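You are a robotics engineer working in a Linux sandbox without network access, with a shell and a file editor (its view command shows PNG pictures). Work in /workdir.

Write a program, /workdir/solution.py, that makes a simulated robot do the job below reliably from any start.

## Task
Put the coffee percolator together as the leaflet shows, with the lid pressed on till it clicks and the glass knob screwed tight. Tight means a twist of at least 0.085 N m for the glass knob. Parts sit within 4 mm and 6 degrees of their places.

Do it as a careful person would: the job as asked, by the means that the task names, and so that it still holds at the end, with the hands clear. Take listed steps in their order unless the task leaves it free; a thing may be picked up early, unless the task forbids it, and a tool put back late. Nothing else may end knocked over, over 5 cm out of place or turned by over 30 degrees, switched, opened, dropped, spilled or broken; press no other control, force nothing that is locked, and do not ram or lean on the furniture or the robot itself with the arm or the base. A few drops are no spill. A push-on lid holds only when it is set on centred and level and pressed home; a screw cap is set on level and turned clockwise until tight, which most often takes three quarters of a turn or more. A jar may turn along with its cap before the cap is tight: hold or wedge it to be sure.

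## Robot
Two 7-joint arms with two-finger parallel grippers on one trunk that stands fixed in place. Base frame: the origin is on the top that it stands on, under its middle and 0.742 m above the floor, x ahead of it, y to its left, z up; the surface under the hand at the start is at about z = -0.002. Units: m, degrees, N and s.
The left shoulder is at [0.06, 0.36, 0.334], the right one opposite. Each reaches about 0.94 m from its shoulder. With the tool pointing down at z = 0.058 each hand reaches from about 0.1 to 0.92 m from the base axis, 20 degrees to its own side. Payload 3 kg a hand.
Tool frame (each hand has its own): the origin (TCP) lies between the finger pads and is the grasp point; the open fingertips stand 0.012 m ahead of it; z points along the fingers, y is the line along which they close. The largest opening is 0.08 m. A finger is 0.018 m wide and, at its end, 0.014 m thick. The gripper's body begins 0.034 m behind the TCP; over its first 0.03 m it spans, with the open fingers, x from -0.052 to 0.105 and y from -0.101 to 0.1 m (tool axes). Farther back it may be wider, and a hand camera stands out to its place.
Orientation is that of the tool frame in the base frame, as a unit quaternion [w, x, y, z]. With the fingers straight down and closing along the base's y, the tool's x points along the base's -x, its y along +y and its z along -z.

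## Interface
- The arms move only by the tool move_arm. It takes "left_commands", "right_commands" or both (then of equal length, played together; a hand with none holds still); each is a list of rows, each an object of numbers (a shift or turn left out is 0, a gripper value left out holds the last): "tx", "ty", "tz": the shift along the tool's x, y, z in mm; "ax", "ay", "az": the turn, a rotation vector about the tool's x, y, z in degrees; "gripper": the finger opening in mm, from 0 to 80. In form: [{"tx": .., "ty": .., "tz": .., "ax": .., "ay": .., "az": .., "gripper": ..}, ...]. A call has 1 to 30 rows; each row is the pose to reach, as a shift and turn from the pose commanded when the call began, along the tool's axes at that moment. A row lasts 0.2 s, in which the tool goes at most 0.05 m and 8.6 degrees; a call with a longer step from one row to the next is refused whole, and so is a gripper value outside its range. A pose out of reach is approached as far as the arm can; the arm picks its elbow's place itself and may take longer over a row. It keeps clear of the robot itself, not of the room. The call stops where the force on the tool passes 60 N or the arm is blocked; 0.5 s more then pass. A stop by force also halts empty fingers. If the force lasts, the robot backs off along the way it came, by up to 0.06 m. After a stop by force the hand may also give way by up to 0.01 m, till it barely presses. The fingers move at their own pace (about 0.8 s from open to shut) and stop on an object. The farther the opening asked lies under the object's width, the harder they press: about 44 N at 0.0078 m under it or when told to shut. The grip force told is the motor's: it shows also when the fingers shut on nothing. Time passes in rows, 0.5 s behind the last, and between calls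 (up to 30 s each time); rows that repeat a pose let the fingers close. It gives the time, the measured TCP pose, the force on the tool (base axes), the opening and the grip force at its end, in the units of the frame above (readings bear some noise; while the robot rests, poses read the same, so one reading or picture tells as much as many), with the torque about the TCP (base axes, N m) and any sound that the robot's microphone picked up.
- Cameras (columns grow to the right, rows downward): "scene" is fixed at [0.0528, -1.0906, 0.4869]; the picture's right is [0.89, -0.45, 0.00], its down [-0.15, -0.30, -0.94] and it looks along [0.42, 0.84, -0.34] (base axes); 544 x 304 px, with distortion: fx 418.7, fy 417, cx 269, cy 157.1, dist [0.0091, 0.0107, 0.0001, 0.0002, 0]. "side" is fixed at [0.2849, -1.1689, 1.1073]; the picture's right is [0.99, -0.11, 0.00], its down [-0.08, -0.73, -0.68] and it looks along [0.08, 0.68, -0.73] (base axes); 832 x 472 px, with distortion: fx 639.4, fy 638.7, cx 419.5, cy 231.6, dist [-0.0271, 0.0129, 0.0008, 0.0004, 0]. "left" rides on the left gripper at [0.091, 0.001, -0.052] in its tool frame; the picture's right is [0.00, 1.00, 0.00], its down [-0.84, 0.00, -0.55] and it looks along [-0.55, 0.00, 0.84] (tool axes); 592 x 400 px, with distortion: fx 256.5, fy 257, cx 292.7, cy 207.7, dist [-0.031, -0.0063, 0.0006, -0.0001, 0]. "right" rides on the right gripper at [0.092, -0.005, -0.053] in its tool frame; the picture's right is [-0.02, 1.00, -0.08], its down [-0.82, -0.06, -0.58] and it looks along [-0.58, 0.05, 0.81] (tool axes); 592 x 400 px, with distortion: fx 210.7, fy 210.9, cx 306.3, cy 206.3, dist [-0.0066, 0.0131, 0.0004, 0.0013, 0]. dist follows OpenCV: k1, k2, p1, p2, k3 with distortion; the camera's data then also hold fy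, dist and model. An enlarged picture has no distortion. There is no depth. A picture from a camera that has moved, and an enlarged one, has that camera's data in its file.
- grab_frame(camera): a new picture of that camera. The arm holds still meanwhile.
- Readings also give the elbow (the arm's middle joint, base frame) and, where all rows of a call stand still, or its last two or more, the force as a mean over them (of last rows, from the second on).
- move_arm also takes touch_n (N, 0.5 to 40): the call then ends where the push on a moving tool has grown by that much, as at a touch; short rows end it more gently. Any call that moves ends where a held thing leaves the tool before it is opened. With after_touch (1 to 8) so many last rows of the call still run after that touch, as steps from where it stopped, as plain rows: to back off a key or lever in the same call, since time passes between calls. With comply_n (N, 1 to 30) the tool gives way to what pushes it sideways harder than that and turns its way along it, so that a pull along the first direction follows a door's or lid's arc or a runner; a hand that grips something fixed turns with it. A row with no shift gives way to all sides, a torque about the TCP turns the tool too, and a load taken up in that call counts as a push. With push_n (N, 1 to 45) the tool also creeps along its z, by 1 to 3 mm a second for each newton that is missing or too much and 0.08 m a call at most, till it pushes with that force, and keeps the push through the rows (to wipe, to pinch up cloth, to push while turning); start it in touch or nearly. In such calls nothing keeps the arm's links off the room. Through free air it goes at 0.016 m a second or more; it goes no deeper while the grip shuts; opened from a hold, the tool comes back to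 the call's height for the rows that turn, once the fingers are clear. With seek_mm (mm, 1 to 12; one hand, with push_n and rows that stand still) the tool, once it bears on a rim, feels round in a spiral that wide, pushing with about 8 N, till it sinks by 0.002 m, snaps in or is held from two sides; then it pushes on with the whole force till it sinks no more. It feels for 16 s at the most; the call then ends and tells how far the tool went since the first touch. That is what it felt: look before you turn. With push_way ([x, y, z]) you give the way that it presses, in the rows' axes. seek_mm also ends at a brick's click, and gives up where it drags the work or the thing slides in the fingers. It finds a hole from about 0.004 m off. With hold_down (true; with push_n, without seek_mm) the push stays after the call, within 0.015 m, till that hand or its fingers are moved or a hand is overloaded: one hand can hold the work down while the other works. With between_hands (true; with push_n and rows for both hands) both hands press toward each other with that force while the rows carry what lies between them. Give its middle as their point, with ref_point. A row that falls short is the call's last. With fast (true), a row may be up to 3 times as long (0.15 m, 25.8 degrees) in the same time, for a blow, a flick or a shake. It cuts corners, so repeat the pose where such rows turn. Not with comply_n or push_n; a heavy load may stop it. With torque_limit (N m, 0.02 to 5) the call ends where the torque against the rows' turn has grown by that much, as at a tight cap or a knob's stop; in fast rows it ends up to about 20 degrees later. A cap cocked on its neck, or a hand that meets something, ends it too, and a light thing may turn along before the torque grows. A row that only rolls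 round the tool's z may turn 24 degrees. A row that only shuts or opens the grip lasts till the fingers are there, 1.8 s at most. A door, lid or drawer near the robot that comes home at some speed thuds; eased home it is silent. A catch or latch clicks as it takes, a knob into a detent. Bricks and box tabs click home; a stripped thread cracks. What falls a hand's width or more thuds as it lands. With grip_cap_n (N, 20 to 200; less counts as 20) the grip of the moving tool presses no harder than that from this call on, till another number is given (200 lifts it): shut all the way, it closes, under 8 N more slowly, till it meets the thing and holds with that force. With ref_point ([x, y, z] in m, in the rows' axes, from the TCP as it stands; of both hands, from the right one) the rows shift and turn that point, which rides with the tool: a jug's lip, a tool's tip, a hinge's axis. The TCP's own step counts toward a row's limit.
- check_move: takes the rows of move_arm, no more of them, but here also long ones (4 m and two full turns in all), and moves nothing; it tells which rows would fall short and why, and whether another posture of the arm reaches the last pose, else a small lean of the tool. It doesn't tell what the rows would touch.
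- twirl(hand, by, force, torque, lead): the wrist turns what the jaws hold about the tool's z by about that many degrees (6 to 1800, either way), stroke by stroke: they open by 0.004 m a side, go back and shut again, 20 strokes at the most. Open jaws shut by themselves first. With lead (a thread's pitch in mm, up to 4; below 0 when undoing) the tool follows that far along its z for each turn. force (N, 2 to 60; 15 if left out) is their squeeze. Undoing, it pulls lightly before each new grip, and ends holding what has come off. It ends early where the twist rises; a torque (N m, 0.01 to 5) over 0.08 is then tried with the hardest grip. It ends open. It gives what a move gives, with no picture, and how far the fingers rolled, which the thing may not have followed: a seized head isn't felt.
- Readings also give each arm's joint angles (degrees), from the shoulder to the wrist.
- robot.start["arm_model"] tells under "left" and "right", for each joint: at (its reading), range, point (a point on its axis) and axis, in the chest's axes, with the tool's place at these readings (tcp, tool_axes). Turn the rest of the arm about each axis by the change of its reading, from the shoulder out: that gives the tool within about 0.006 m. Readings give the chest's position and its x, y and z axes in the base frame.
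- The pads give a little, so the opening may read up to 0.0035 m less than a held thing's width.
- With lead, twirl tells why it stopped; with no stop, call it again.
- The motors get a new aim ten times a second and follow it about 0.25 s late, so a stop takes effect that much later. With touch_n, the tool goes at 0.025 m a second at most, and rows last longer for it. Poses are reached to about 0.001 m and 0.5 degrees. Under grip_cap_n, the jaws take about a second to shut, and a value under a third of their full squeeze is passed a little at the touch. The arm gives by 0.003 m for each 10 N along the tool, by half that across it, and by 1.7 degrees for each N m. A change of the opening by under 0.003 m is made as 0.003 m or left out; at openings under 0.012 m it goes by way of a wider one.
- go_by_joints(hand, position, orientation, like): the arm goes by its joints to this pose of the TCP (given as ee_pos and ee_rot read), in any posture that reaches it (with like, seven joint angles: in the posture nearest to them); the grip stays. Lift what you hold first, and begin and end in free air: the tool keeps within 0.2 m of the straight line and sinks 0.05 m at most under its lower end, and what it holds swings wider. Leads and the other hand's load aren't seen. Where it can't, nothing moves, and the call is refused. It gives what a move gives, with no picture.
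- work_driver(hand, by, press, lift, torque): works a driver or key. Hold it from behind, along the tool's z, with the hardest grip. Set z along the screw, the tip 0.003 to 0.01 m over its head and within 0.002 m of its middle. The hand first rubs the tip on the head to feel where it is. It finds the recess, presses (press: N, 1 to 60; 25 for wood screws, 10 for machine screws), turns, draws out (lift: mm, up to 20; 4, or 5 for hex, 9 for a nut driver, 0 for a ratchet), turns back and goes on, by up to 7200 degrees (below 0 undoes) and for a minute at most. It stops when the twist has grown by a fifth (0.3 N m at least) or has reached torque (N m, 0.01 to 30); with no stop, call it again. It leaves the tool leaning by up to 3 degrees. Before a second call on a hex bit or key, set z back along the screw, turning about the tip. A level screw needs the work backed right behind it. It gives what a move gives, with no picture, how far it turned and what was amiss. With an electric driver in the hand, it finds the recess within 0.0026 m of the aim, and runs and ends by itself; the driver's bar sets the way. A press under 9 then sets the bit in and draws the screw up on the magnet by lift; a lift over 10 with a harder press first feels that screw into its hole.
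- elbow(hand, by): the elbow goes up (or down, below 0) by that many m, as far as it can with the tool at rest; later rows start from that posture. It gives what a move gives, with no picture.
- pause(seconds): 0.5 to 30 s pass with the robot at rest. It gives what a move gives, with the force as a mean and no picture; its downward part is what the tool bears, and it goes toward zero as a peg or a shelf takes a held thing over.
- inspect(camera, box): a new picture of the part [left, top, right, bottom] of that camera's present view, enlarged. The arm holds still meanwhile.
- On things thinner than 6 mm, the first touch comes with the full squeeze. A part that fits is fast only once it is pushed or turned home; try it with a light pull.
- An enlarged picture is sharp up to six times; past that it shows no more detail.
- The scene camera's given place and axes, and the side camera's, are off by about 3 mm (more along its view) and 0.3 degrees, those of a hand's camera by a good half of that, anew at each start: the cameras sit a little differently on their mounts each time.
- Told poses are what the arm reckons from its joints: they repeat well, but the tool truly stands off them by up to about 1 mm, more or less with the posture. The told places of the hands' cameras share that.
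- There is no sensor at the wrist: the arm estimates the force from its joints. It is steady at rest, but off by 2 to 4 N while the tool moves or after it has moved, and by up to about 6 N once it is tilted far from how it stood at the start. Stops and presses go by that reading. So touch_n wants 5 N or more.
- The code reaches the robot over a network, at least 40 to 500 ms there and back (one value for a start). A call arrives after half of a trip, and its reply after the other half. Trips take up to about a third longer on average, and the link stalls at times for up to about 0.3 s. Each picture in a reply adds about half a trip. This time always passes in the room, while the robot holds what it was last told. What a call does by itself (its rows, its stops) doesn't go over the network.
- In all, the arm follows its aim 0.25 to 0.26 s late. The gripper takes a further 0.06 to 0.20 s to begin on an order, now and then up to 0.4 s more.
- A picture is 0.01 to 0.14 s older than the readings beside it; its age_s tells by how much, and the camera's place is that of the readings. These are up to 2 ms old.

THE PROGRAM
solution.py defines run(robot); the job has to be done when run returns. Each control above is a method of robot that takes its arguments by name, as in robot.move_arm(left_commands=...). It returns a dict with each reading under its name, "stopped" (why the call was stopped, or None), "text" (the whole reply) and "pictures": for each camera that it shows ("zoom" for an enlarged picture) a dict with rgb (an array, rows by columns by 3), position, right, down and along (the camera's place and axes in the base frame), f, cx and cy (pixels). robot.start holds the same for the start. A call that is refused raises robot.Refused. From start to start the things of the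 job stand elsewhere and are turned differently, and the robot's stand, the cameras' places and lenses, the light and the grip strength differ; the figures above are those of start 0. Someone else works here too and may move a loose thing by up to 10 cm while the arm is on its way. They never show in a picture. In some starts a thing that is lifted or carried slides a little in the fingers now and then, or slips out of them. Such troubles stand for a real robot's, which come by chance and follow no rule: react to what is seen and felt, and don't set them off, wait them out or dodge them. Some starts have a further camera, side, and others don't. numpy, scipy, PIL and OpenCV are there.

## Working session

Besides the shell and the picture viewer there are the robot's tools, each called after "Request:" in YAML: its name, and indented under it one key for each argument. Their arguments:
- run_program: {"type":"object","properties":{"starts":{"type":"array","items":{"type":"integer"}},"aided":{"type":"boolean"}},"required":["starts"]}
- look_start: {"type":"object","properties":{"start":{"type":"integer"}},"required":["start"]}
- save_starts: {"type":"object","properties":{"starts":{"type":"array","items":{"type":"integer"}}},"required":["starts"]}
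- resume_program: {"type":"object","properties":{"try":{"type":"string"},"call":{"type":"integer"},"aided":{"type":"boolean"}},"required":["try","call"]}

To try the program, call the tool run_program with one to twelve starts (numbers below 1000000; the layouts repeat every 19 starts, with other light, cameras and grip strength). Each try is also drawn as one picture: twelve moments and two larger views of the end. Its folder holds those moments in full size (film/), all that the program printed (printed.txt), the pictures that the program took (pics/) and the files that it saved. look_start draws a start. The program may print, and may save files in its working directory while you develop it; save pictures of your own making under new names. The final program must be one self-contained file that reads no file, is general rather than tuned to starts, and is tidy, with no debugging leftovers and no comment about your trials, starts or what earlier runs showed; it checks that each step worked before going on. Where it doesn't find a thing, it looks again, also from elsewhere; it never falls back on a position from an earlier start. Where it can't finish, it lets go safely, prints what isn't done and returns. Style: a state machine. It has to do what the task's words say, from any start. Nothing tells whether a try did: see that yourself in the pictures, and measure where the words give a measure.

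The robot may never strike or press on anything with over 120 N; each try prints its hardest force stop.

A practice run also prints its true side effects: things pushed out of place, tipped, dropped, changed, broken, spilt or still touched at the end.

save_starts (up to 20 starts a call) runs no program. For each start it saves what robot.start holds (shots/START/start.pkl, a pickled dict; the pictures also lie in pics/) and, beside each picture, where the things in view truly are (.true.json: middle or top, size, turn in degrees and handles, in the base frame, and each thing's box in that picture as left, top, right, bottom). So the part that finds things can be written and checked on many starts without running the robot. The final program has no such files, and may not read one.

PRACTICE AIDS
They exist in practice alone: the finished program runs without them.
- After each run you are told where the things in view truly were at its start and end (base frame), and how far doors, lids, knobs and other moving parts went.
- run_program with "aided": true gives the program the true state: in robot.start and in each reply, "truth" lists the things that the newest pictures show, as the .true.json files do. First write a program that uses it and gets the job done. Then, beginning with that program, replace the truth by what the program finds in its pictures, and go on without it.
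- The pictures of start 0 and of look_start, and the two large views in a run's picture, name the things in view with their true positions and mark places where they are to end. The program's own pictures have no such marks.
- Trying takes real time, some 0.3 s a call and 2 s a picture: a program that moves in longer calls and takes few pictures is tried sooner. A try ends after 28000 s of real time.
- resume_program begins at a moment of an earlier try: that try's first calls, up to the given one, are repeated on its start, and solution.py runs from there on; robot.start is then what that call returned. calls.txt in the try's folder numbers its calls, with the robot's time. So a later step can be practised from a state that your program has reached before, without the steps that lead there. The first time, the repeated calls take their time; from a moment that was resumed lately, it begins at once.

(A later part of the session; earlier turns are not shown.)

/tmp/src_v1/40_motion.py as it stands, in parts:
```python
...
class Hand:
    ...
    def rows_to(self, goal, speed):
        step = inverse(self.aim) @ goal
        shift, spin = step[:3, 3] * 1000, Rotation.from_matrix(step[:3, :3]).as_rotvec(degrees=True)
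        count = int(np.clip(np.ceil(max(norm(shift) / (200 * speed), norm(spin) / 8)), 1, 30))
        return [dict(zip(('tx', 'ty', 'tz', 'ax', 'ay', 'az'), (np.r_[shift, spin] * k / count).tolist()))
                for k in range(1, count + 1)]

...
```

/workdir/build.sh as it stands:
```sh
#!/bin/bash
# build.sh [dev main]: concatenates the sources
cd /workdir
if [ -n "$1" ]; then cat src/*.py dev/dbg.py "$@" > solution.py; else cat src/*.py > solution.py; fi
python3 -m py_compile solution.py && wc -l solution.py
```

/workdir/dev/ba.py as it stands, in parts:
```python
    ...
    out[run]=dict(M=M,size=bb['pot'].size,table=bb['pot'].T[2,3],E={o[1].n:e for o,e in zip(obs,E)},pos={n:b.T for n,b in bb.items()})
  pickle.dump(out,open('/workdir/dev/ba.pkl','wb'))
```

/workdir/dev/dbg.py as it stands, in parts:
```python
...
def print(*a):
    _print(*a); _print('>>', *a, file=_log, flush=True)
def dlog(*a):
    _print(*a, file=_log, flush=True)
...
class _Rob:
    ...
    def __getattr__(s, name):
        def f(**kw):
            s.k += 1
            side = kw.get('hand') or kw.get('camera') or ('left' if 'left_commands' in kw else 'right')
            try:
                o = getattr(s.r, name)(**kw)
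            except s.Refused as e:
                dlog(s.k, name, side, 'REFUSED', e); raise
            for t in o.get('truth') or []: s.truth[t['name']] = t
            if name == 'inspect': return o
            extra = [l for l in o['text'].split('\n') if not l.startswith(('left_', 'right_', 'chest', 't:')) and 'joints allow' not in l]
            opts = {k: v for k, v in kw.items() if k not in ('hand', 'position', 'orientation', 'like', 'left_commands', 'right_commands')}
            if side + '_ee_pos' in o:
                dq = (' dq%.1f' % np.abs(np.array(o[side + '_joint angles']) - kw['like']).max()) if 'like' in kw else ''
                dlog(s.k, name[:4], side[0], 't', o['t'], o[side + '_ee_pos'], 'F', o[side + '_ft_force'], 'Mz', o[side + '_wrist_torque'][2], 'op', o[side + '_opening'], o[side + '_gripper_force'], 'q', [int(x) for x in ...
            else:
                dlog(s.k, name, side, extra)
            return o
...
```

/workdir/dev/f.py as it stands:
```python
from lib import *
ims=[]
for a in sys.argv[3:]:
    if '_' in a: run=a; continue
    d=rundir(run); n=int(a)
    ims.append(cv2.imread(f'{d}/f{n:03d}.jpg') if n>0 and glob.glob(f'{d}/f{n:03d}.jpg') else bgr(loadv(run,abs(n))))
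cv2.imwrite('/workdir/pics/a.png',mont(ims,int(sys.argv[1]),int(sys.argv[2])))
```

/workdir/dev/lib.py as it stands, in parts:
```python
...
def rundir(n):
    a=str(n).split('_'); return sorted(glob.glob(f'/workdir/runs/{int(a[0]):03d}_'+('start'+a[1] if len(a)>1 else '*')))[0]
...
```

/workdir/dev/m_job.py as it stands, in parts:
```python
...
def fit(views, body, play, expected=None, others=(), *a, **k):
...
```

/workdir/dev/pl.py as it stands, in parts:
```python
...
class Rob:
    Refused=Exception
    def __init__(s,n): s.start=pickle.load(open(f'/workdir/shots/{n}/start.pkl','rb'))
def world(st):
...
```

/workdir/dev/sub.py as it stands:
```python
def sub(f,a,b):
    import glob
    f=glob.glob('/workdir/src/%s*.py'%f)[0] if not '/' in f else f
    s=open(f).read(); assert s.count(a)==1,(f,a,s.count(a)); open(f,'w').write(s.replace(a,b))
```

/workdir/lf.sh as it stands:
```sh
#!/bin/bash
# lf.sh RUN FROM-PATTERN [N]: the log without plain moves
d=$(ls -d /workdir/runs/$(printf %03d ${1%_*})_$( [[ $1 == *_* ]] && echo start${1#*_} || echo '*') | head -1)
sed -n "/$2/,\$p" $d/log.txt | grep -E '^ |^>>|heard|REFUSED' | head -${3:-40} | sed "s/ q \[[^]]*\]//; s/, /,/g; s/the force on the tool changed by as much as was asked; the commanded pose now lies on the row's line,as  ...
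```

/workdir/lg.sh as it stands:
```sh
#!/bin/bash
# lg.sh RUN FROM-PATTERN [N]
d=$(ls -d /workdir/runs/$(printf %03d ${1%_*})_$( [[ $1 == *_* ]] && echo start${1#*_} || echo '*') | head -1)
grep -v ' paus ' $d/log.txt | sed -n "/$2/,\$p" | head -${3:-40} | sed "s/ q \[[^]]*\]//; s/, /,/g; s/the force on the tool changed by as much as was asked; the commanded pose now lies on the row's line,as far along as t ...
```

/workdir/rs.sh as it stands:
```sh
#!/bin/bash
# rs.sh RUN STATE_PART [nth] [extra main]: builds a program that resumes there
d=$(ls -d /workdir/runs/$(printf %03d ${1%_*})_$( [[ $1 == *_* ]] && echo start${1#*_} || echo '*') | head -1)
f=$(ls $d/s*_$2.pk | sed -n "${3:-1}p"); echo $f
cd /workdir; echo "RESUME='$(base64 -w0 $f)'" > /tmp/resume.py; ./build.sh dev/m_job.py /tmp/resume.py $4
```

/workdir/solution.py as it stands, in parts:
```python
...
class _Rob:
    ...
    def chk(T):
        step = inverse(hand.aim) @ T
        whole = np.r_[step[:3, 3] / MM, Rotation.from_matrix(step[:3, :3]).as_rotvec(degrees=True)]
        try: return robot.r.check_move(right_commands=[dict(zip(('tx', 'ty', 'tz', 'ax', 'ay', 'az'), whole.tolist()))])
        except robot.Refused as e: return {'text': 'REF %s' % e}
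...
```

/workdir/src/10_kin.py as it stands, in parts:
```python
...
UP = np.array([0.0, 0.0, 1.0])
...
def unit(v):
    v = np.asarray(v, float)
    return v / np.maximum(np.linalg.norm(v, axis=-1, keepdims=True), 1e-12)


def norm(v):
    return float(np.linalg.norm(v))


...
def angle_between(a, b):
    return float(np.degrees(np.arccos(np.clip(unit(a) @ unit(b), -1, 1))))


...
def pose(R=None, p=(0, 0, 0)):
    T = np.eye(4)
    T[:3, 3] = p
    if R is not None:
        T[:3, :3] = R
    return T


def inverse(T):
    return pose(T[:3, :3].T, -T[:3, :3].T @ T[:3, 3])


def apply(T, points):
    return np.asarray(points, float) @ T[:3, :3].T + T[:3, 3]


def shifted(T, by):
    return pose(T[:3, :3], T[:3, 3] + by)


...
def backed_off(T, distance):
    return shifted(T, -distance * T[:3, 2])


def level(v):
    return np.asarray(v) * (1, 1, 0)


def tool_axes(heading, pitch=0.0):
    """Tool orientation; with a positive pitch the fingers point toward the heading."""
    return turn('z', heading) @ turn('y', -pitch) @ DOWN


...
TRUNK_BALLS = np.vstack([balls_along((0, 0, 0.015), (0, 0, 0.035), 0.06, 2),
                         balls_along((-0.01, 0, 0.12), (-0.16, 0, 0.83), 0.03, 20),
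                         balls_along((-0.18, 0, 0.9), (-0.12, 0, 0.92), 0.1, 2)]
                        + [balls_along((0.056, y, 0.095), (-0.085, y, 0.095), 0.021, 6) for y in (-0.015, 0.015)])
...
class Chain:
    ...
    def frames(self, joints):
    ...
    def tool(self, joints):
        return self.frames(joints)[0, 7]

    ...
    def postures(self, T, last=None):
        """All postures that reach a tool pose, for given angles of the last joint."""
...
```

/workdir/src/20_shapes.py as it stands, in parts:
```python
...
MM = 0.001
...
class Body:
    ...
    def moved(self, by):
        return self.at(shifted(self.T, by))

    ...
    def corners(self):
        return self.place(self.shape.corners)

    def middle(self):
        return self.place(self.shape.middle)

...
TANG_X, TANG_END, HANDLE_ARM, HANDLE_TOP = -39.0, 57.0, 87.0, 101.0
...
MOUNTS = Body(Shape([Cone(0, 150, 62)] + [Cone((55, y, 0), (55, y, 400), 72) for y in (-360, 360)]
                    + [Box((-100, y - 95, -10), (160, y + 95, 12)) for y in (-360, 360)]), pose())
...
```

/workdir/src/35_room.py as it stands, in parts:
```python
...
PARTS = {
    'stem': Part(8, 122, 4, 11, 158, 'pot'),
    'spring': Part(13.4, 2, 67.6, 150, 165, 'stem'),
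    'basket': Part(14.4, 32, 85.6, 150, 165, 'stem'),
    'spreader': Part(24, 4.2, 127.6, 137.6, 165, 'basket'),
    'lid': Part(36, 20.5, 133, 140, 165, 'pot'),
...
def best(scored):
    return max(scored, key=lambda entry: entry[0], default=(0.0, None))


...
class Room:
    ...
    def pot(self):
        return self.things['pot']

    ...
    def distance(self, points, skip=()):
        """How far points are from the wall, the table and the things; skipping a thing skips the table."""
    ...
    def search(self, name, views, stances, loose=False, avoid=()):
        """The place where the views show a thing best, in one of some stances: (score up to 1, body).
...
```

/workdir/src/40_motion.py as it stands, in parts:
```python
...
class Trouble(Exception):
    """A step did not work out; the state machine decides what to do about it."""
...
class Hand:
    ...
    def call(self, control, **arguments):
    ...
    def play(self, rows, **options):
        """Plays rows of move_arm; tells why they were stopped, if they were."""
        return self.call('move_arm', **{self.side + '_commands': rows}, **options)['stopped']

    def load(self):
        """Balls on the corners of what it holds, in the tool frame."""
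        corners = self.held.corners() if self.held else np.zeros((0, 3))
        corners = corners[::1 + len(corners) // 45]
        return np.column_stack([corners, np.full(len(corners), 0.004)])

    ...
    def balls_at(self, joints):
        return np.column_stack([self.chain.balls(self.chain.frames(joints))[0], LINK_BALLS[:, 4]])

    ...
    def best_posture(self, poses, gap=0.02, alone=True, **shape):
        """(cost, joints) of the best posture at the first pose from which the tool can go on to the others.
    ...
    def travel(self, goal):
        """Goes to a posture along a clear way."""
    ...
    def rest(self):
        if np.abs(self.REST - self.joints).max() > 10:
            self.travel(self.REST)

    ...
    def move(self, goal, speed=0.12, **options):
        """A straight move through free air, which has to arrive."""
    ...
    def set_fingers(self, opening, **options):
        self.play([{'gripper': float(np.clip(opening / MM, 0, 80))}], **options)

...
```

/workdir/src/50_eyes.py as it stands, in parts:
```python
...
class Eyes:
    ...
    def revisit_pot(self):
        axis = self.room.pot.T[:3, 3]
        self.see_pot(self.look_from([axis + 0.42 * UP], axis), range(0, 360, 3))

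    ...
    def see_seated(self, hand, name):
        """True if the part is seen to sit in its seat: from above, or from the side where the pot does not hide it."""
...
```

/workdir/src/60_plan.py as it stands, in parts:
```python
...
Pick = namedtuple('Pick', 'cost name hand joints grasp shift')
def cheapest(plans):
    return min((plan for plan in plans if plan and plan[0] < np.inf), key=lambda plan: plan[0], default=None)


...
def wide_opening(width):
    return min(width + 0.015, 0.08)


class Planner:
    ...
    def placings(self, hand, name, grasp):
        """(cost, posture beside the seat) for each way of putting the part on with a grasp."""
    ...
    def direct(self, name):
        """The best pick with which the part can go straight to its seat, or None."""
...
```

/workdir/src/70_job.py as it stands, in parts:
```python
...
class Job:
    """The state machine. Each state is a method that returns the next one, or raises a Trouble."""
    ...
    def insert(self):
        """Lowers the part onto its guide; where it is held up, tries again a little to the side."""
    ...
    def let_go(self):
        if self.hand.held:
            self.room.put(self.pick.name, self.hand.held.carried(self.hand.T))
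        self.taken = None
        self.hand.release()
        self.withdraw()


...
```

```bash
cd /workdir && W=200 ./lg.sh 28_16 "take basket" 12; ./lf.sh 28_16 "examine basket" 7; echo; W=160 ./lg.sh 28_10 "take basket" 14; grep -B3 -A4 REFUSED runs/028_start10/log.txt | cut -c1-170
```

```text
== take basket call 120
 fit take basket v40 ag 0.95 at [239.6 239.1 -4.1] d [ 0.3 0.5 -0.4] tilt 0.0 yaw -2.1 s 0.955
122 move r t 213.3 [0.2395,0.2385,0.0741] F [2.1,-0.3,-1.9] Mz 0.12 op 0.0286 0.0 
123 move r t 215.5 [0.2399,0.2388,0.0481] F [2.2,-0.5,-0.9] Mz -0.02 op 0.0286 0.1 {'touch_n': 9} ["stopped in row 7 (right hand): TOUCH"]
124 move r t 216.8 [0.2395,0.2391,0.048] F [1.5,0.2,0.7] Mz -0.01 op 0.0284 0.1 {'touch_n': 9} ["stopped in row 2 (right hand): TOUCH"]
>> basket: the right hand did not arrive: stopped in row 2 (right hand): TOUCH
== recover basket call 124
125 move r t 219.0 [0.2393,0.2395,0.1073] F [1.0,0.7,-2.2] Mz -0.01 op 0.0286 0.1 
126 move r t 220.3 [0.2393,0.2395,0.1072] F [1.0,0.7,-2.2] Mz -0.02 op 0.0801 0.0 
== examine basket call 126
127 go_b r t 222.6 [0.4895,-0.0987,0.3233] F [-0.6,0.3,-2.8] Mz 0.05 op 0.0801 0.1 dq1.2 
 fit see_pot pot v41 ag 1.00 at [443.2 -96.1 -3.6] d [0.2 0. 0. ] tilt 0.0 yaw 96.7 s 0.958
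 see_pot pot v41 ag 1.00 at [443.2 -96.1 -3.6] d [0.2 0. 0.] yaw 96.7 s 0.958
 search basket v42..43 1 score 0.69 (([306.,226., 17.]),'tilt 0 yaw -3') cpu 0
 search basket v44..45 1 score 0.71 (([307.,227., 17.]),'tilt 0 yaw -7') cpu 0
 locate basket v45 ag 0.91 at [306.4 227. -5.] d [-0.1 0.1 -0.9] yaw -9.5 s 0.964
 locate basket (([306.,227., 16.]),0) true ([0.306,0.228,0.021],-115.0,0)
 take basket v46 ag 0.93 at [306.3 227.4 -4.6] d [-0.2 -0.5 0.5] yaw -9.5 s 0.961
 take basket v47 ag 0.93 at [306.6 227.5 -5.1] d [0.3 0.1 -0.6] yaw -9.5 s 0.965

== take basket call 96
 fit take basket v34 ag 0.95 at [136.1 18.4 -0.4] d [-0.3 -0.1 -0.3] tilt 0.0 yaw -0.4 s 0.986
98 move r t 153.2 [0.142,0.0248,0.0783] F [-0.9,-1.4,2.7] Mz 0.12 op 0.029 0.0 
99 move r t 155.4 [0.1359,0.019,0.0465] F [-0.8,0.0,1.3] Mz 0.14 op 0.029 0.0 {'touch_n': 9} 
 fit take basket v35 ag 0.96 at [136.3 18.5 -0.1] d [0.2 0.1 0.3] tilt 0.0 yaw -0.4 s 0.983
101 move r t 156.6 [0.1359,0.0188,0.0454] F [-0.8,0.5,0.6] Mz 0.28 op 0.029 0.1 {'touch_n': 9} 
102 move r t 158.1 [0.1359,0.0188,0.0453] F [-0.8,0.5,0.9] Mz 0.28 op 0.0134 26.2 {'grip_cap_n': 30} 
103 move r t 159.4 [0.1362,0.0187,0.096] F [-2.0,-0.4,-0.8] Mz -0.19 op 0.0 0.1 ['stopped in row 4 (right hand): the held thing left the tool; the commanded pos
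>> basket: it slipped out of the fingers
== recover basket call 103
104 move r t 160.9 [0.1467,0.0292,0.1539] F [-1.3,-0.7,-0.2] Mz -0.04 op 0.0 0.0 
105 move r t 162.4 [0.147,0.0291,0.1538] F [-1.3,-0.8,0.0] Mz -0.04 op 0.0801 0.0 
== examine basket call 105
106 go_b r t 165.4 [0.2594,-0.0553,0.3275] F [-1.9,-1.2,-1.1] Mz -0.04 op 0.0801 0.0 dq0.2 
== accept spreader call 172
== approach lid call 172
173 move l t 257.0 [0.2658, -0.0612, 0.3035] F [0.1, -0.8, 0.2] Mz 0.04 op 0.0502 0.0 q [45, -14, 26, 140, -27, 50, -63]   
174 go_by_joints left REFUSED it found no way there; nothing moved
175 move l t 258.9 [0.27, -0.1487, 0.2865] F [0.3, -0.3, 0.5] Mz -0.05 op 0.0502 0.0 q [46, 1, 25, 125, -23, 50, -85]   
176 move l t 260.4 [0.2776, -0.2258, 0.2446] F [0.3, 0.2, 1.0] Mz 0.0 op 0.0502 0.0 q [46, 18, 27, 110, -23, 51, -105]   
177 move l t 261.8 [0.2855, -0.2879, 0.1778] F [-0.5, -0.3, 1.7] Mz 0.07 op 0.0502 0.2 q [47, 36, 29, 95, -25, 53, -123]   
178 move l t 263.9 [0.287, -0.3315, 0.0908] F [-1.2, -0.6, 0.4] Mz 0.14 op 0.0502 0.1 q [45, 56, 36, 79, -35, 56, -139]   
```

```bash
cd /workdir && grep -B4 -A22 "slipped" runs/028_start6/log.txt | grep -v -E "paus|go_b.*dq[0-9.]+ *$" | sed "s/ q \[[^]]*\]//; s/, /,/g; s/  */ /g; s/array//" | cut -c1-210
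```

```text
 fit take stem v22 ag 0.89 at [427.7 177.5 -5.6] d [ 0.2 -0.3 -1. ] tilt 0.0 yaw -0.3 s 0.964
47 move l t 72.8 [0.428,0.1775,0.1232] F [0.1,0.2,-0.7] Mz 0.13 op 0.023 0.1 {'touch_n': 9} 
48 move l t 74.7 [0.4279,0.1775,0.1235] F [-0.4,0.3,-1.9] Mz 0.15 op 0.0078 35.6 {'grip_cap_n': 30} 
49 move l t 76.0 [0.4286,0.1774,0.1821] F [-0.1,-0.1,-2.3] Mz 0.05 op 0.0 33.1 ['stopped in row 5 (left hand): the held thing left the tool; the commanded pose is now the measured one']
>> stem: it slipped out of the fingers
== recover stem call 49
50 move l t 77.1 [0.4285,0.1774,0.1818] F [-0.1,0.0,-2.4] Mz 0.0 op 0.0119 0.1 
51 move l t 78.5 [0.4276,0.1778,0.2419] F [0.1,-0.7,-2.0] Mz 0.06 op 0.0119 0.1 
52 move l t 80.0 [0.4278,0.1777,0.2418] F [0.1,-0.7,-2.0] Mz 0.03 op 0.0797 0.0 
== examine stem call 52
 fit see_pot pot v23 ag 1.00 at [ 309.8 -147.6 -6.1] d [-0.1 0.1 0.2] tilt 0.0 yaw -157.9 s 0.963
 search stem v24..25 37 score 0.69 (([426.,181., -4.]),'tilt 0 yaw -1') cpu 1
 search stem v26..27 37 score 0.69 (([427.,180., -4.]),'tilt 0 yaw -2') cpu 1
 fit locate stem v27 ag 0.91 at [426.9 179.9 -5.5] d [ 0. 0. -0.1] tilt 0.0 yaw -1.8 s 0.965
 locate stem (([427.,180., -4.]),0) true ([0.427,0.178,0.065],-55.0,0)
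--
152 move l t 217.9 [0.4383,0.3232,0.0099] F [0.8,-0.2,0.7] Mz 0.1 op 0.0224 25.6 {'grip_cap_n': 30} 
153 move l t 219.6 [0.4382,0.3228,0.0799] F [0.4,-0.8,-2.4] Mz -0.03 op 0.0224 25.3 
== carry spreader call 153
154 go_b l t 221.0 [0.4425,0.2531,0.0955] F [0.8,0.2,-2.1] Mz -0.02 op 0.0105 0.0 dq31.4 ['stopped (left hand): the held thing left the tool; the commanded pose is now the measured one']
>> spreader: it slipped out of the fingers
== recover spreader call 154
155 move l t 222.4 [0.4428,0.2554,0.1547] F [-1.0,1.8,-1.4] Mz 0.07 op 0.0 15.8 
156 move l t 224.1 [0.443,0.2554,0.1549] F [-1.0,1.4,-1.3] Mz 0.07 op 0.0794 0.0 
== examine spreader call 156
 fit see_pot pot v50 ag 1.00 at [ 310. -147.7 -6.2] d [ 0.1 -0.2 0.1] tilt 0.0 yaw -157.9 s 0.963
 search spreader v51..52 1 score 0.76 (([451.,284., -4.]),'tilt 0 yaw -1') cpu 0
 search spreader v53..54 1 score 0.74 (([452.,284., -5.]),'tilt 0 yaw -6') cpu 0
 fit locate spreader v54 ag 0.92 at [452.1 283.9 -6.3] d [ 0. -0. -0.3] tilt 0.0 yaw -6.5 s 0.966
 locate spreader (([452.,284., -5.]),0) true ([0.454,0.284,0.001],-35.0,0)
== approach spreader call 173
```

```bash
cd /workdir && python3 - <<'EOF'
import sys; sys.path.insert(0,'dev')
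from sub import sub
sub('40',"""    def follow(self, goal, shares, **options):
        \"\"\"Goes straight to a pose, with a row at each of some shares of the way; tells why it was stopped.\"\"\"
        step, way = inverse(self.aim) @ goal, unit(goal[:3, 3] - self.aim[:3, 3])
        whole = np.r_[step[:3, 3] / MM, Rotation.from_matrix(step[:3, :3]).as_rotvec(degrees=True)]
        stopped = self.play([dict(zip(('tx', 'ty', 'tz', 'ax', 'ay', 'az'), (whole * share).tolist()))
                             for share in shares], **options)
""","""    def rows_to(self, goal, shares):
        step = inverse(self.aim) @ goal
        whole = np.r_[step[:3, 3] / MM, Rotation.from_matrix(step[:3, :3]).as_rotvec(degrees=True)]
        return [dict(zip(('tx', 'ty', 'tz', 'ax', 'ay', 'az'), (whole * share).tolist())) for share in shares]

    def may_reach(self, T):
        \"\"\"False if the robot's guard against touching itself keeps the tool from a pose.\"\"\"
        if MOUNTS.distance([T[:3, 3]])[0] > NEAR_MOUNTS:
            return True
        return 'no clear posture' not in self.call('check_move', **{self.side + '_commands': self.rows_to(T, [1])})['text']

    def follow(self, goal, shares, **options):
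        \"\"\"Goes straight to a pose, with a row at each of some shares of the way; tells why it was stopped.\"\"\"
        way = unit(goal[:3, 3] - self.aim[:3, 3])
        stopped = self.play(self.rows_to(goal, shares), **options)
""")
sub('20',"""(-360, 360)]), pose())
""","""(-360, 360)]), pose())
NEAR_MOUNTS = 0.085
""")
sub('60',"""            if cost < np.inf:
                yield Pick(""","""            if cost < np.inf and hand.may_reach(backed_off(T, -2 * MM)):
                yield Pick(""")
sub('60',"""                (0, heading, -22, 0, 17.6), (1.5, heading, 0, 4, 19.6), (1.5, heading + 90, -15.7, 12, 52.6))]""",
"""                (0, heading, -22, 0, 17.6), (1.5, heading, 0, 4, 19.6), (1.5, heading + 90, -15.7, 12, 52.6),
                (3, heading, TANG_X, 3, 17.6))]""")
sub('60',"""                      for cost, heading, x, depth, width in holds]""","""                      for cost, heading, x, depth, width in holds if x > TANG_X or tool_axes(heading, pitch)[0, 2] > 0.6]""")
sub('70',"""        self.pick = planner.direct(name) or""","""        if MOUNTS.distance(self.room.things[name].corners()).min() < NEAR_MOUNTS:
            for hand in self.hands:
                hand.rest()
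                hand.set_fingers(wide_opening(PARTS[name].width * MM))
        self.pick = planner.direct(name) or""")
sub('70',"""        agreeing, body = fit(views, body, play, others=others)
        if agreeing < 0.55:""","""        ray = unit(body.middle() - views[0].eye)
        agreeing, body = best(fit(views, body.moved(depth * MM * ray), play, others=others) for depth in (0, -3, 3))
        if agreeing < 0.55:""")
sub('50',"""        if name == 'knob':
            self.revisit_pot()
""","")
sub('70',"""        self.let_go()
        if not self.eyes.see_seated(self.hand, self.due):""","""        self.let_go()
        if self.due == 'knob':
            before = self.room.pot.T[:3, 0]
            self.eyes.revisit_pot()
            if angle_between(before, self.room.pot.T[:3, 0]) < 3:
                raise Trouble('it has not taken the pot along, so it may be short of its stop')
        if not self.eyes.see_seated(self.hand, self.due):""")
EOF
cat > dev/x_drop.py <<'EOF'
_dropped = set()
_carry = Job.carry
def carry(self):
    name, hand = self.pick.name, self.hand
    if name in DROPS and name not in _dropped:
        _dropped.add(name)
        rng = np.random.default_rng(int(abs(hand.T[0, 3]) * 1e6))
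        placing = cheapest(self.planner.placings(hand, name, self.pick.grasp))
        a = hand.aim
        to = (hand.chain.tool(placing[1])[:3, 3] - a[:3, 3]) if placing else np.array([0.05, 0, 0.1])
        up = rng.uniform(0.0, 0.09)
        hand.move(shifted(a, up * UP))
        d = unit(level(to)) * min(norm(level(to)), rng.uniform(0.04, 0.13)) + 0.05 * UP
        rows = hand.rows_to(shifted(hand.aim, d), [1 / 3, 2 / 3, 1])
        rows[0]['gripper'] = hand.opening * 1000 + 8
        hand.held = None; hand.play(rows); hand.aim = hand.T
        dlog('   DROP', name, (hand.T[:3, 3] * 1000).round(), (d * 1000).round())
        hand.set_fingers(0)
        raise Trouble('test drop')
    return _carry(self)
Job.carry = carry
EOF
python3 - <<'EOF'
import sys; sys.path.insert(0,'/workdir/dev')
from sub import sub
sub('/workdir/dev/dbg.py',"            if name == 'inspect': return o","            if name == 'inspect': return o\n            if name == 'check_move':\n                dlog(s.k, 'check', side, 'no clear' not in o['text']); return o")
sub('/workdir/dev/pl.py',"    Refused=Exception","    Refused=Exception\n    def check_move(s,**k): return dict(text='',stopped=None)")
EOF
./rs.sh 28_6 approach_handle 1
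```

```text
/workdir/runs/028_start6/s401_approach_handle.pk
2050 solution.py
```

Request:
resume_program:
  try: "028_start6"
  call: 401
  aided: true

```text
start 6: the program ran to its end; ended at 729 s after 103 calls; force stops 0; side effects: perc handle is still touched; picture: runs/030_start6/film.png
truly, at the start (base frame, m): percolator pot middle [0.325, -0.142, 0.062], turned -158.0 degrees; pump stem middle [0.428, 0.178, 0.065], turned -50.0 degrees; brass spring middle [0.119, -0.196, 0.003], turned -22.0 degrees; coffee basket middle [0.309, 0.04, 0.019], turned 62.0 degrees; spreader plate middle [0.439, 0.323, 0.001], turned -30.0 degrees; pot handle middle [0.132, -0.449, 0.043], turned 79.0 degrees; pot lid middle [0.382, -0.33, 0.01], turned 112.0 degrees; glass knob middle [0.354, -0.058, 0.01], turned 137.0 degrees; leaflet middle [0.597, -0.33, 0.135], turned -91.0 degrees; handle block middle [0.25, -0.489, 0.01], turned -125.0 degrees
truly, at the end (base frame, m): percolator pot middle [0.328, -0.17, 0.062], turned -176.0 degrees; spreader plate middle [0.314, -0.173, 0.125], turned -100.0 degrees; pot handle middle [0.309, 0.546, 0.577], turned 180.0 degrees; pot lid middle [0.312, -0.171, 0.139], turned 98.0 degrees; glass knob middle [0.312, -0.171, 0.163], turned 167.0 degrees
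handle: the left hand did not arrive: out of reach
handle: the left hand did not arrive: out of reach
handle: the left hand did not arrive: out of reach
handle: the left hand did not arrive: out of reach
handle: the left hand did not arrive: out of reach
handle: the left hand did not arrive: out of reach
handle: the left hand did not arrive: out of reach
handle: the left hand did not arrive: out of reach
handle: the left hand did not arrive: out of reach
handle: the left hand did not arrive: out of reach
handle: the left hand did not arrive: out of reach
handle: the left hand did not arrive: out of reach
the left hand did not arrive: out of reach
the left hand did not arrive: out of reach
Not done: handle not put on.
```

```bash
cd /workdir && grep -c "check" runs/030*/log.txt; grep -v -E "check|paus" runs/030*/log.txt | sed "s/F \[[^]]*\] Mz [^ ]* //; s/, /,/g; s/  */ /g; s/array//; s/hand out of reach,approached as far as the arm can://" | cut -c1-230 | head -52
```

```text
16
== approach handle call 401
402 go_b l t 603.7 [0.5364,0.2672,0.4401] op 0.0402 0.2 q [5,-3,-1,105,15,94,-22] dq9.3 
403 go_b l t 605.6 [0.3246,0.5457,0.6125] op 0.0402 0.0 q [-33,-35,-1,110,0,104,-34] dq1.9 
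404 move l t 606.7 [0.3246,0.5456,0.6126] op 0.0332 0.1 q [-33,-35,-1,110,0,104,-34] 
405 move r t 607.9 [0.326,-0.5453,0.6116] op 0.0329 0.1 q [-32,-35,-1,110,0,104,-34] 
422 move r t 611.9 [0.3259,-0.5453,0.6116] op 0.0329 0.1 q [-32,-35,-1,110,0,104,-34] 
423 go_b r t 614.5 [0.1147,-0.5278,0.0975] op 0.0329 0.0 q [-45,27,-37,147,25,90,-10] dq0.4 
== take handle call 424
 fit take handle v93 ag 0.87 at [ 134.2 -435.1 -5.9] d [ 0.3 0.4 -0.4] tilt 0.0 yaw 77.4 s 0.961
426 move r t 617.2 [0.1194,-0.5044,0.0909] op 0.0329 0.1 q [-44,26,-36,151,27,87,-11] 
427 move r t 620.0 [0.1252,-0.4736,0.0824] op 0.0329 0.1 q [-43,26,-35,155,29,84,-11] {'touch_n': 9} 
 fit take handle v94 ag 0.72 at [ 134.2 -434.8 -6.3] d [ 0. 0.3 -0.4] tilt 0.0 yaw 77.5 s 0.962
 fit take handle v94 ag 0.75 at [ 134. -436.1 -4.2] d [ 0.2 0.8 -0.6] tilt 0.0 yaw 77.4 s 0.957
429 move r t 621.3 [0.1263,-0.4729,0.0834] op 0.0329 0.0 q [-43,26,-35,155,29,84,-11] {'touch_n': 9} 
430 move r t 623.3 [0.1263,-0.4729,0.0834] op 0.017 25.0 q [-43,26,-35,155,29,84,-11] {'grip_cap_n': 30} 
431 move r t 624.9 [0.1261,-0.4732,0.154] op 0.017 26.1 q [-40,6,-43,160,19,90,0] 
== carry handle call 431
== set_down handle call 431
432 go_b r t 631.5 [0.1261,-0.473,0.3] op 0.017 25.9 q [-52,-27,-37,159,12,113,24] dq0.3 
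433 go_b r t 633.6 [0.3534,-0.405,0.3188] op 0.017 26.0 q [-17,-2,-9,131,24,115,28] dq4.9 
434 go_b r t 635.6 [0.337,0.0007,0.3002] op 0.017 26.1 q [24,23,11,104,36,116,33] dq2.1 
435 go_b r t 636.8 [0.3371,0.0,0.1514] op 0.017 26.1 q [25,37,10,104,32,103,25] dq2.4 
 fit see_held handle v95 ag 0.77 at [301.7 -0. 62.1] d [ 1.8 -0.2 -1.1] tilt 1.4 yaw -179.6 s 0.954
438 move r t 639.5 [0.3375,-0.0001,0.1062] op 0.017 25.4 q [27,44,9,101,31,101,23] 
439 move r t 641.8 [0.3381,-0.0001,0.0839] op 0.017 25.9 q [27,47,9,100,31,100,23] {'touch_n': 6} ["stopped in row 5 (right hand): the force on the tool changed by as much as was asked; the commanded pose now lies on the row's lin
440 move r t 643.1 [0.3384,-0.0001,0.0837] op 0.017 25.6 q [27,47,9,100,31,100,23] {'touch_n': 6} ["stopped in row 3 (right hand): the force on the tool changed by as much as was asked; the commanded pose now lies on the row's lin
441 move r t 644.1 [0.3384,-0.0001,0.0836] op 0.0292 0.0 q [27,47,9,100,31,100,23] 
442 move r t 645.6 [0.3961,-0.0003,0.098] op 0.0292 0.1 q [25,52,8,87,29,108,25] 
== examine handle call 442
443 go_b r t 648.2 [0.3502,-0.1417,0.3221] op 0.0292 0.0 q [27,-10,4,129,7,93,4] dq2.2 
 fit see_pot closed v96 ag 1.00 at [ 312.1 -170.8 -5.5] d [ 0.3 -0. -0.8] tilt 0.0 yaw -175.9 s 0.963
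446 go_b r t 651.8 [0.4129,0.0103,0.3804] op 0.0292 0.1 q [39,11,-5,98,28,104,37] dq1.8 
449 go_b r t 654.8 [0.2742,0.0245,0.3948] op 0.0292 0.0 q [56,-7,-1,115,12,93,29] dq2.0 
 search handle v97..98 168 score 0.71 (([335., 0., 26.]),'tilt 61 yaw 180') cpu 8
452 go_b r t 667.9 [0.3252,-0.5458,0.6122] op 0.0292 0.0 q [-33,-35,-1,110,0,105,-34] dq1.8 
453 go_b l t 669.7 [0.5192,0.3054,0.4796] op 0.0332 0.0 q [-3,-1,8,95,3,109,-8] dq2.6 
454 go_b l t 671.5 [0.4309,-0.0235,0.2827] op 0.0332 0.0 q [31,32,12,81,6,113,17] dq0.5 
457 go_b l t 674.8 [0.3004,-0.0232,0.2988] op 0.0332 0.1 q [41,4,20,116,-10,89,12] dq1.9 
 search handle v99..100 168 score 0.73 (([318., 1., 25.]),'tilt 61 yaw -1') cpu 5
 fit locate handle v100 ag 0.67 at [276.2 0.9 -5.9] d [ 0.5 -0.4 -7.8] tilt 0.3 yaw 179.7 s 0.977
 locate handle (([319., 1., 18.]),61) true ([0.327,0.0,0.014],-180.0,61)
== approach handle call 459
460 move l t 683.0 [0.3008,-0.0233,0.2988] op 0.0332 0.0 q [41,4,20,116,-10,89,12] 
461 go_b l t 684.8 [0.4067,-0.0003,0.0595] op 0.0332 0.1 q [27,38,10,107,20,74,25] dq0.3 
== take handle call 462
 fit take handle v101 ag 0.98 at [273.5 -0.1 0.2] d [-2. -0.5 6.1] tilt 0.3 yaw -180.0 s 0.984
464 move l t 687.4 [0.385,0.0001,0.0479] op 0.0332 0.0 q [27,38,11,110,21,70,24] 
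465 move l t 689.4 [0.3619,-0.0001,0.0256] op 0.0332 0.1 q [28,39,12,114,21,66,24] {'touch_n': 9} 
 fit take handle v102 ag 0.85 at [274.2 -0.1 1.1] d [0.7 0. 0.9] tilt 0.0 yaw -180.0 s 0.981
 fit take handle v102 ag 0.91 at [275.6 -0.1 2.9] d [ 0.8 -0. 0. ] tilt 0.0 yaw -179.9 s 0.972
467 move l t 690.8 [0.3621,-0.0002,0.027] op 0.0332 0.0 q [28,39,12,114,21,66,24] {'touch_n': 9} 
468 move l t 692.7 [0.3622,-0.0,0.0268] op 0.0173 25.6 q [28,39,12,114,22,66,24] {'grip_cap_n': 30} 
```

```bash
cd /workdir && grep -v -E "check|paus" runs/030*/log.txt | sed "s/F \[[^]]*\] Mz [^ ]* //; s/, /,/g; s/  */ /g; s/array//; s/hand out of reach,approached as far as the arm can://" | cut -c1-200 | sed -n '53,72p'; grep -E "^(43[89]|44[012]) " runs/030*/log.txt | cut -c1-100; cd dev; python3 f.py 3 270 30_6 94 95 -97 100 101 102
```

```text
469 move l t 694.4 [0.3622,0.0003,0.0975] op 0.0173 25.4 q [27,29,13,116,22,72,26] 
== carry handle call 469
470 go_b l t 695.8 [0.3622,-0.0001,0.2602] op 0.0173 25.5 q [19,13,20,114,23,90,32] dq0.5 
471 go_by_joints left REFUSED it found no way there; nothing moved
472 move l t 697.3 [0.3403,-0.0549,0.2357] op 0.0173 25.9 q [30,13,22,114,7,77,54] 
473 move l t 698.8 [0.3008,-0.1286,0.2383] op 0.0173 25.9 q [40,13,25,115,-9,65,76] 
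474 move l t 700.4 [0.2257,-0.2052,0.259] op 0.0173 25.6 q [50,12,27,115,-24,54,96] ['left  row 5 (row 5: the arm would meet the other arm; short by 0.007 m and 1.0 degrees)']
475 move l t 701.3 [0.2248,-0.2058,0.2591] op 0.0173 25.8 q [50,12,27,115,-24,54,96] ['left  row 1 (row 1: the arm would meet the other arm; short by 0.006 m and 1.0 degrees)']
>> handle: the left hand did not arrive: out of reach
== recover handle call 475
476 move l t 702.1 [0.2249,-0.2058,0.2591] op 0.0173 26.1 q [50,12,27,115,-24,54,96] ['left  row 1 (row 1: the arm would meet the other arm; short by 0.01 m and 0.0 degrees)']
477 move l t 702.9 [0.2249,-0.2058,0.2591] op 0.0173 26.1 q [50,12,27,115,-24,54,96] ['left  row 1 (row 1: the arm would meet the other arm; short by 0.008 m and 0.0 degrees)']
>> handle: the left hand did not arrive: out of reach
== recover handle call 477
478 move l t 703.7 [0.2249,-0.2058,0.2591] op 0.0173 26.3 q [50,12,27,115,-24,54,96] ['left  row 1 (row 1: the arm would meet the other arm; short by 0.01 m and 0.0 degrees)']
479 move l t 704.6 [0.2249,-0.2058,0.2591] op 0.0173 25.6 q [50,12,27,115,-24,54,96] ['left  row 1 (row 1: the arm would meet the other arm; short by 0.01 m and 0.0 degrees)']
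>> handle: the left hand did not arrive: out of reach
== recover handle call 479
480 move l t 705.5 [0.2249,-0.2058,0.2591] op 0.0173 26.2 q [50,12,27,115,-24,54,96] ['left  row 1 (row 1: the arm would meet the other arm; short by 0.01 m and 0.0 degrees)']
481 move l t 706.3 [0.2249,-0.2058,0.2591] op 0.0173 26.0 q [50,12,27,115,-24,54,96] ['left  row 1 (row 1: the arm would meet the other arm; short by 0.01 m and 0.0 degrees)']
438 move r t 639.5 [0.3375, -0.0001, 0.1062] F [-2.2, -2.9, -1.9] Mz -0.16 op 0.017 25.4 q [27, 44, 
439 move r t 641.8 [0.3381, -0.0001, 0.0839] F [-2.4, -3.4, -0.5] Mz -0.18 op 0.017 25.9 q [27, 47, 
440 move r t 643.1 [0.3384, -0.0001, 0.0837] F [-2.1, -3.4, -0.3] Mz -0.2 op 0.017 25.6 q [27, 47, 9
441 move r t 644.1 [0.3384, -0.0001, 0.0836] F [-2.0, -3.3, -0.5] Mz -0.19 op 0.0292 0.0 q [27, 47, 
442 move r t 645.6 [0.3961, -0.0003, 0.098] F [-0.5, -3.9, -1.6] Mz -0.34 op 0.0292 0.1 q [25, 52, 8
```

View /workdir/pics/a.png

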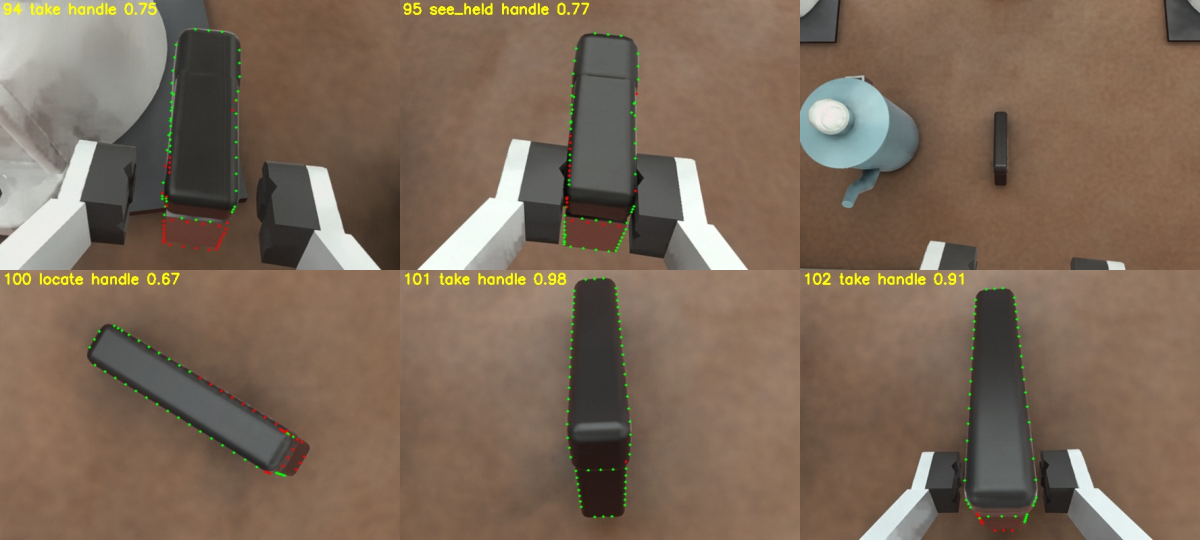

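```bash
cd /workdir && cat > dev/x_chk.py <<'EOF'
def experiment(job, robot):
    import re
    L, R = job.hands; L.rest(); out = []
    job.room.things = {}
    rng = np.random.default_rng(1)
    for hand in (L, R):
      hand.other.rest(); hand.set_fingers(0.03)
      for k in range(7):
        T = pose(tool_axes(rng.uniform(-180, 180), rng.uniform(-40, 40)), (0.38, rng.uniform(-0.25, 0.05), rng.uniform(0.08, 0.3)))
        c, q = hand.best_posture([T], 0.03)
        if q is None or c > 4: continue
        try: hand.travel(q)
        except Trouble: continue
        for j in range(9):
            goal = pose(hand.aim[:3, :3], (rng.uniform(0.05, 0.15), rng.uniform(-0.45, 0.05), rng.uniform(0.03, 0.35)))
            t = robot.r.check_move(**{hand.side + '_commands': hand.rows_to(goal, np.linspace(0, 1, 31)[1:])})['text']
            m = re.search(r'\(rows? (\d+)[^:]*: ([^;]*); short by ([\d.]+)', t)
            if m: out.append((hand.side, hand.joints, hand.other.joints, hand.aim, goal, int(m[1]), m[2], float(m[3]), t))
    _pk.dump(out, open('chk.pkl', 'wb'))
EOF
./rs.sh 28_6 approach_handle 1 dev/x_chk.py
```

```text
/workdir/runs/028_start6/s401_approach_handle.pk
2069 solution.py
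```

Request:
resume_program:
  try: "028_start6"
  call: 401
  aided: true

```text
start 6: the program ran to its end; ended at 696 s after 149 calls; force stops 0; side effects: none; picture: runs/031_start6/film.png
truly, at the start (base frame, m): percolator pot middle [0.325, -0.142, 0.062], turned -158.0 degrees; pump stem middle [0.428, 0.178, 0.065], turned -50.0 degrees; brass spring middle [0.119, -0.196, 0.003], turned -22.0 degrees; coffee basket middle [0.309, 0.04, 0.019], turned 62.0 degrees; spreader plate middle [0.439, 0.323, 0.001], turned -30.0 degrees; pot handle middle [0.132, -0.449, 0.043], turned 79.0 degrees; pot lid middle [0.382, -0.33, 0.01], turned 112.0 degrees; glass knob middle [0.354, -0.058, 0.01], turned 137.0 degrees; leaflet middle [0.597, -0.33, 0.135], turned -91.0 degrees; handle block middle [0.25, -0.489, 0.01], turned -125.0 degrees
truly, at the end (base frame, m): percolator pot middle [0.302, -0.245, 0.062], turned 173.0 degrees; spreader plate middle [0.288, -0.244, 0.125], turned -112.0 degrees; pot handle middle [0.132, -0.449, 0.043], turned 77.0 degrees; pot lid middle [0.287, -0.243, 0.139], turned 87.0 degrees; glass knob middle [0.287, -0.243, 0.163], turned 156.0 degrees; leaflet middle [0.597, -0.33, 0.135], turned -91.0 degrees; handle block middle [0.25, -0.489, 0.01], turned -125.0 degrees
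```

```bash
cd /workdir/dev && python3 - <<'EOF'
from pl import *
room,P=world(6)
O=pickle.load(open(rundir(31)+'/chk.pkl','rb')); print(len(O)); print(O[0][-1][:400])
h=P.hands[0]
def gap(h,q,qo):
    F=h.chain.frames(q)[0]; fing=np.array([(0,w*(0.015+y),z,r) for w in(-1,1) for y,z,r in((.007,.003,.01),(.016,-.02,.013))])
    B=np.vstack([h.balls_at(q),np.column_stack([apply(F[7],fing[:,:3]),fing[:,3]])])
    res=[]
    for nm,Pd,lo in (('oarm',h.other.balls_at(qo),0),('oped',h.other.chain.pedestal,0),('ped',h.chain.pedestal,13),('trunk',TRUNK_BALLS,0),('self',B[:5],13)):
        D=np.linalg.norm(B[lo:,None,:3]-Pd[None,:,:3],axis=-1)-B[lo:,3:]-Pd[:,3]; i,j=np.unravel_index(D.argmin(),D.shape); res.append((round(D.min()*1000),nm,int(i+lo),int(j)))
    return min(res)
print(gap(h,np.array([50,12,27,115,-24,54,96.]),h.REST))
import collections; S=collections.defaultdict(list)
for side,q,qo,A,G,row,why,short,t in O:
    if 'meet' not in why: continue
    h=P.hands[side=='right']; d=G[:3,3]-A[:3,3]; s=row/30-short/norm(d)
    for u in np.linspace(0,s,8):
        T=shifted(A,u*d); c=h.chain.postures(T,np.arange(q[6]-30,q[6]+30,1.)); 
        if len(c): q=c[np.linalg.norm(c-q,axis=1).argmin()]
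    g=gap(h,q,qo); S[why[19:],g[1]].append('%d(b%d/%d r%d)'%(g[0],g[2],g[3],row))
for k,v in S.items(): print(k,' '.join(v))
EOF
```

```text
92
left hand would fall short: row 13, 14, 15, 16, 17, 18, 19, 20, 21, 22, 23, 24, 25, 26, 27, 28, 29, 30 (row 13: the arm would meet the other arm; short by 0.011 m and 0.0 degrees; no clear posture reaches the last pose from here)
(15, 'oarm', 39, 0)
('the other arm', 'oarm') 23(b39/0 r13) 26(b17/0 r9) 25(b17/0 r12) 22(b17/0 r10) 24(b17/0 r8) 25(b17/0 r12) 4(b20/0 r23) 9(b41/0 r20) 10(b41/0 r21) 23(b17/0 r21) 16(b18/0 r17) 53(b18/0 r13) 23(b17/0 r17) 21(b23/0 r18) 21(b19/0 r15) 12(b18/0 r13) 18(b18/0 r15) 21(b23/0 r19) 6(b17/0 r21) -1(b24/0 r19) 18(b39/0 r24) 7(b39/0 r20) 95(b23/0 r13) 20(b17/0 r16) 27(b38/0 r26) 18(b18/0 r18) 24(b29/0 r24)
("the robot's body", 'oarm') 41(b20/0 r21) 19(b18/0 r24) 14(b18/0 r24) 36(b17/0 r19) 27(b18/0 r25)
("the robot's body", 'trunk') -17(b18/13 r30) -15(b18/10 r24) 24(b10/13 r16) 14(b10/13 r14) 15(b10/12 r16) 30(b10/12 r21) -10(b39/2 r29) 5(b15/7 r29) 3(b14/3 r29) -52(b14/5 r30) -9(b14/10 r30) -1(b12/9 r17) -2(b11/10 r23) -3(b11/10 r21) -4(b14/8 r25) -4(b14/7 r26)
('the other arm', 'trunk') 51(b6/13 r14) 56(b8/14 r13)
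("the robot's body", 'self') 76(b14/0 r17) 71(b14/0 r13) 72(b15/0 r24) 73(b14/0 r14) 69(b14/0 r16) 12(b18/0 r15) 13(b18/0 r17) 8(b13/1 r8) 7(b13/1 r7) 6(b13/1 r12) 7(b39/1 r21) 8(b39/0 r23) 1(b39/0 r25) 10(b30/0 r27)
("the robot's body", 'ped') 37(b23/3 r23) 37(b39/2 r29)
```

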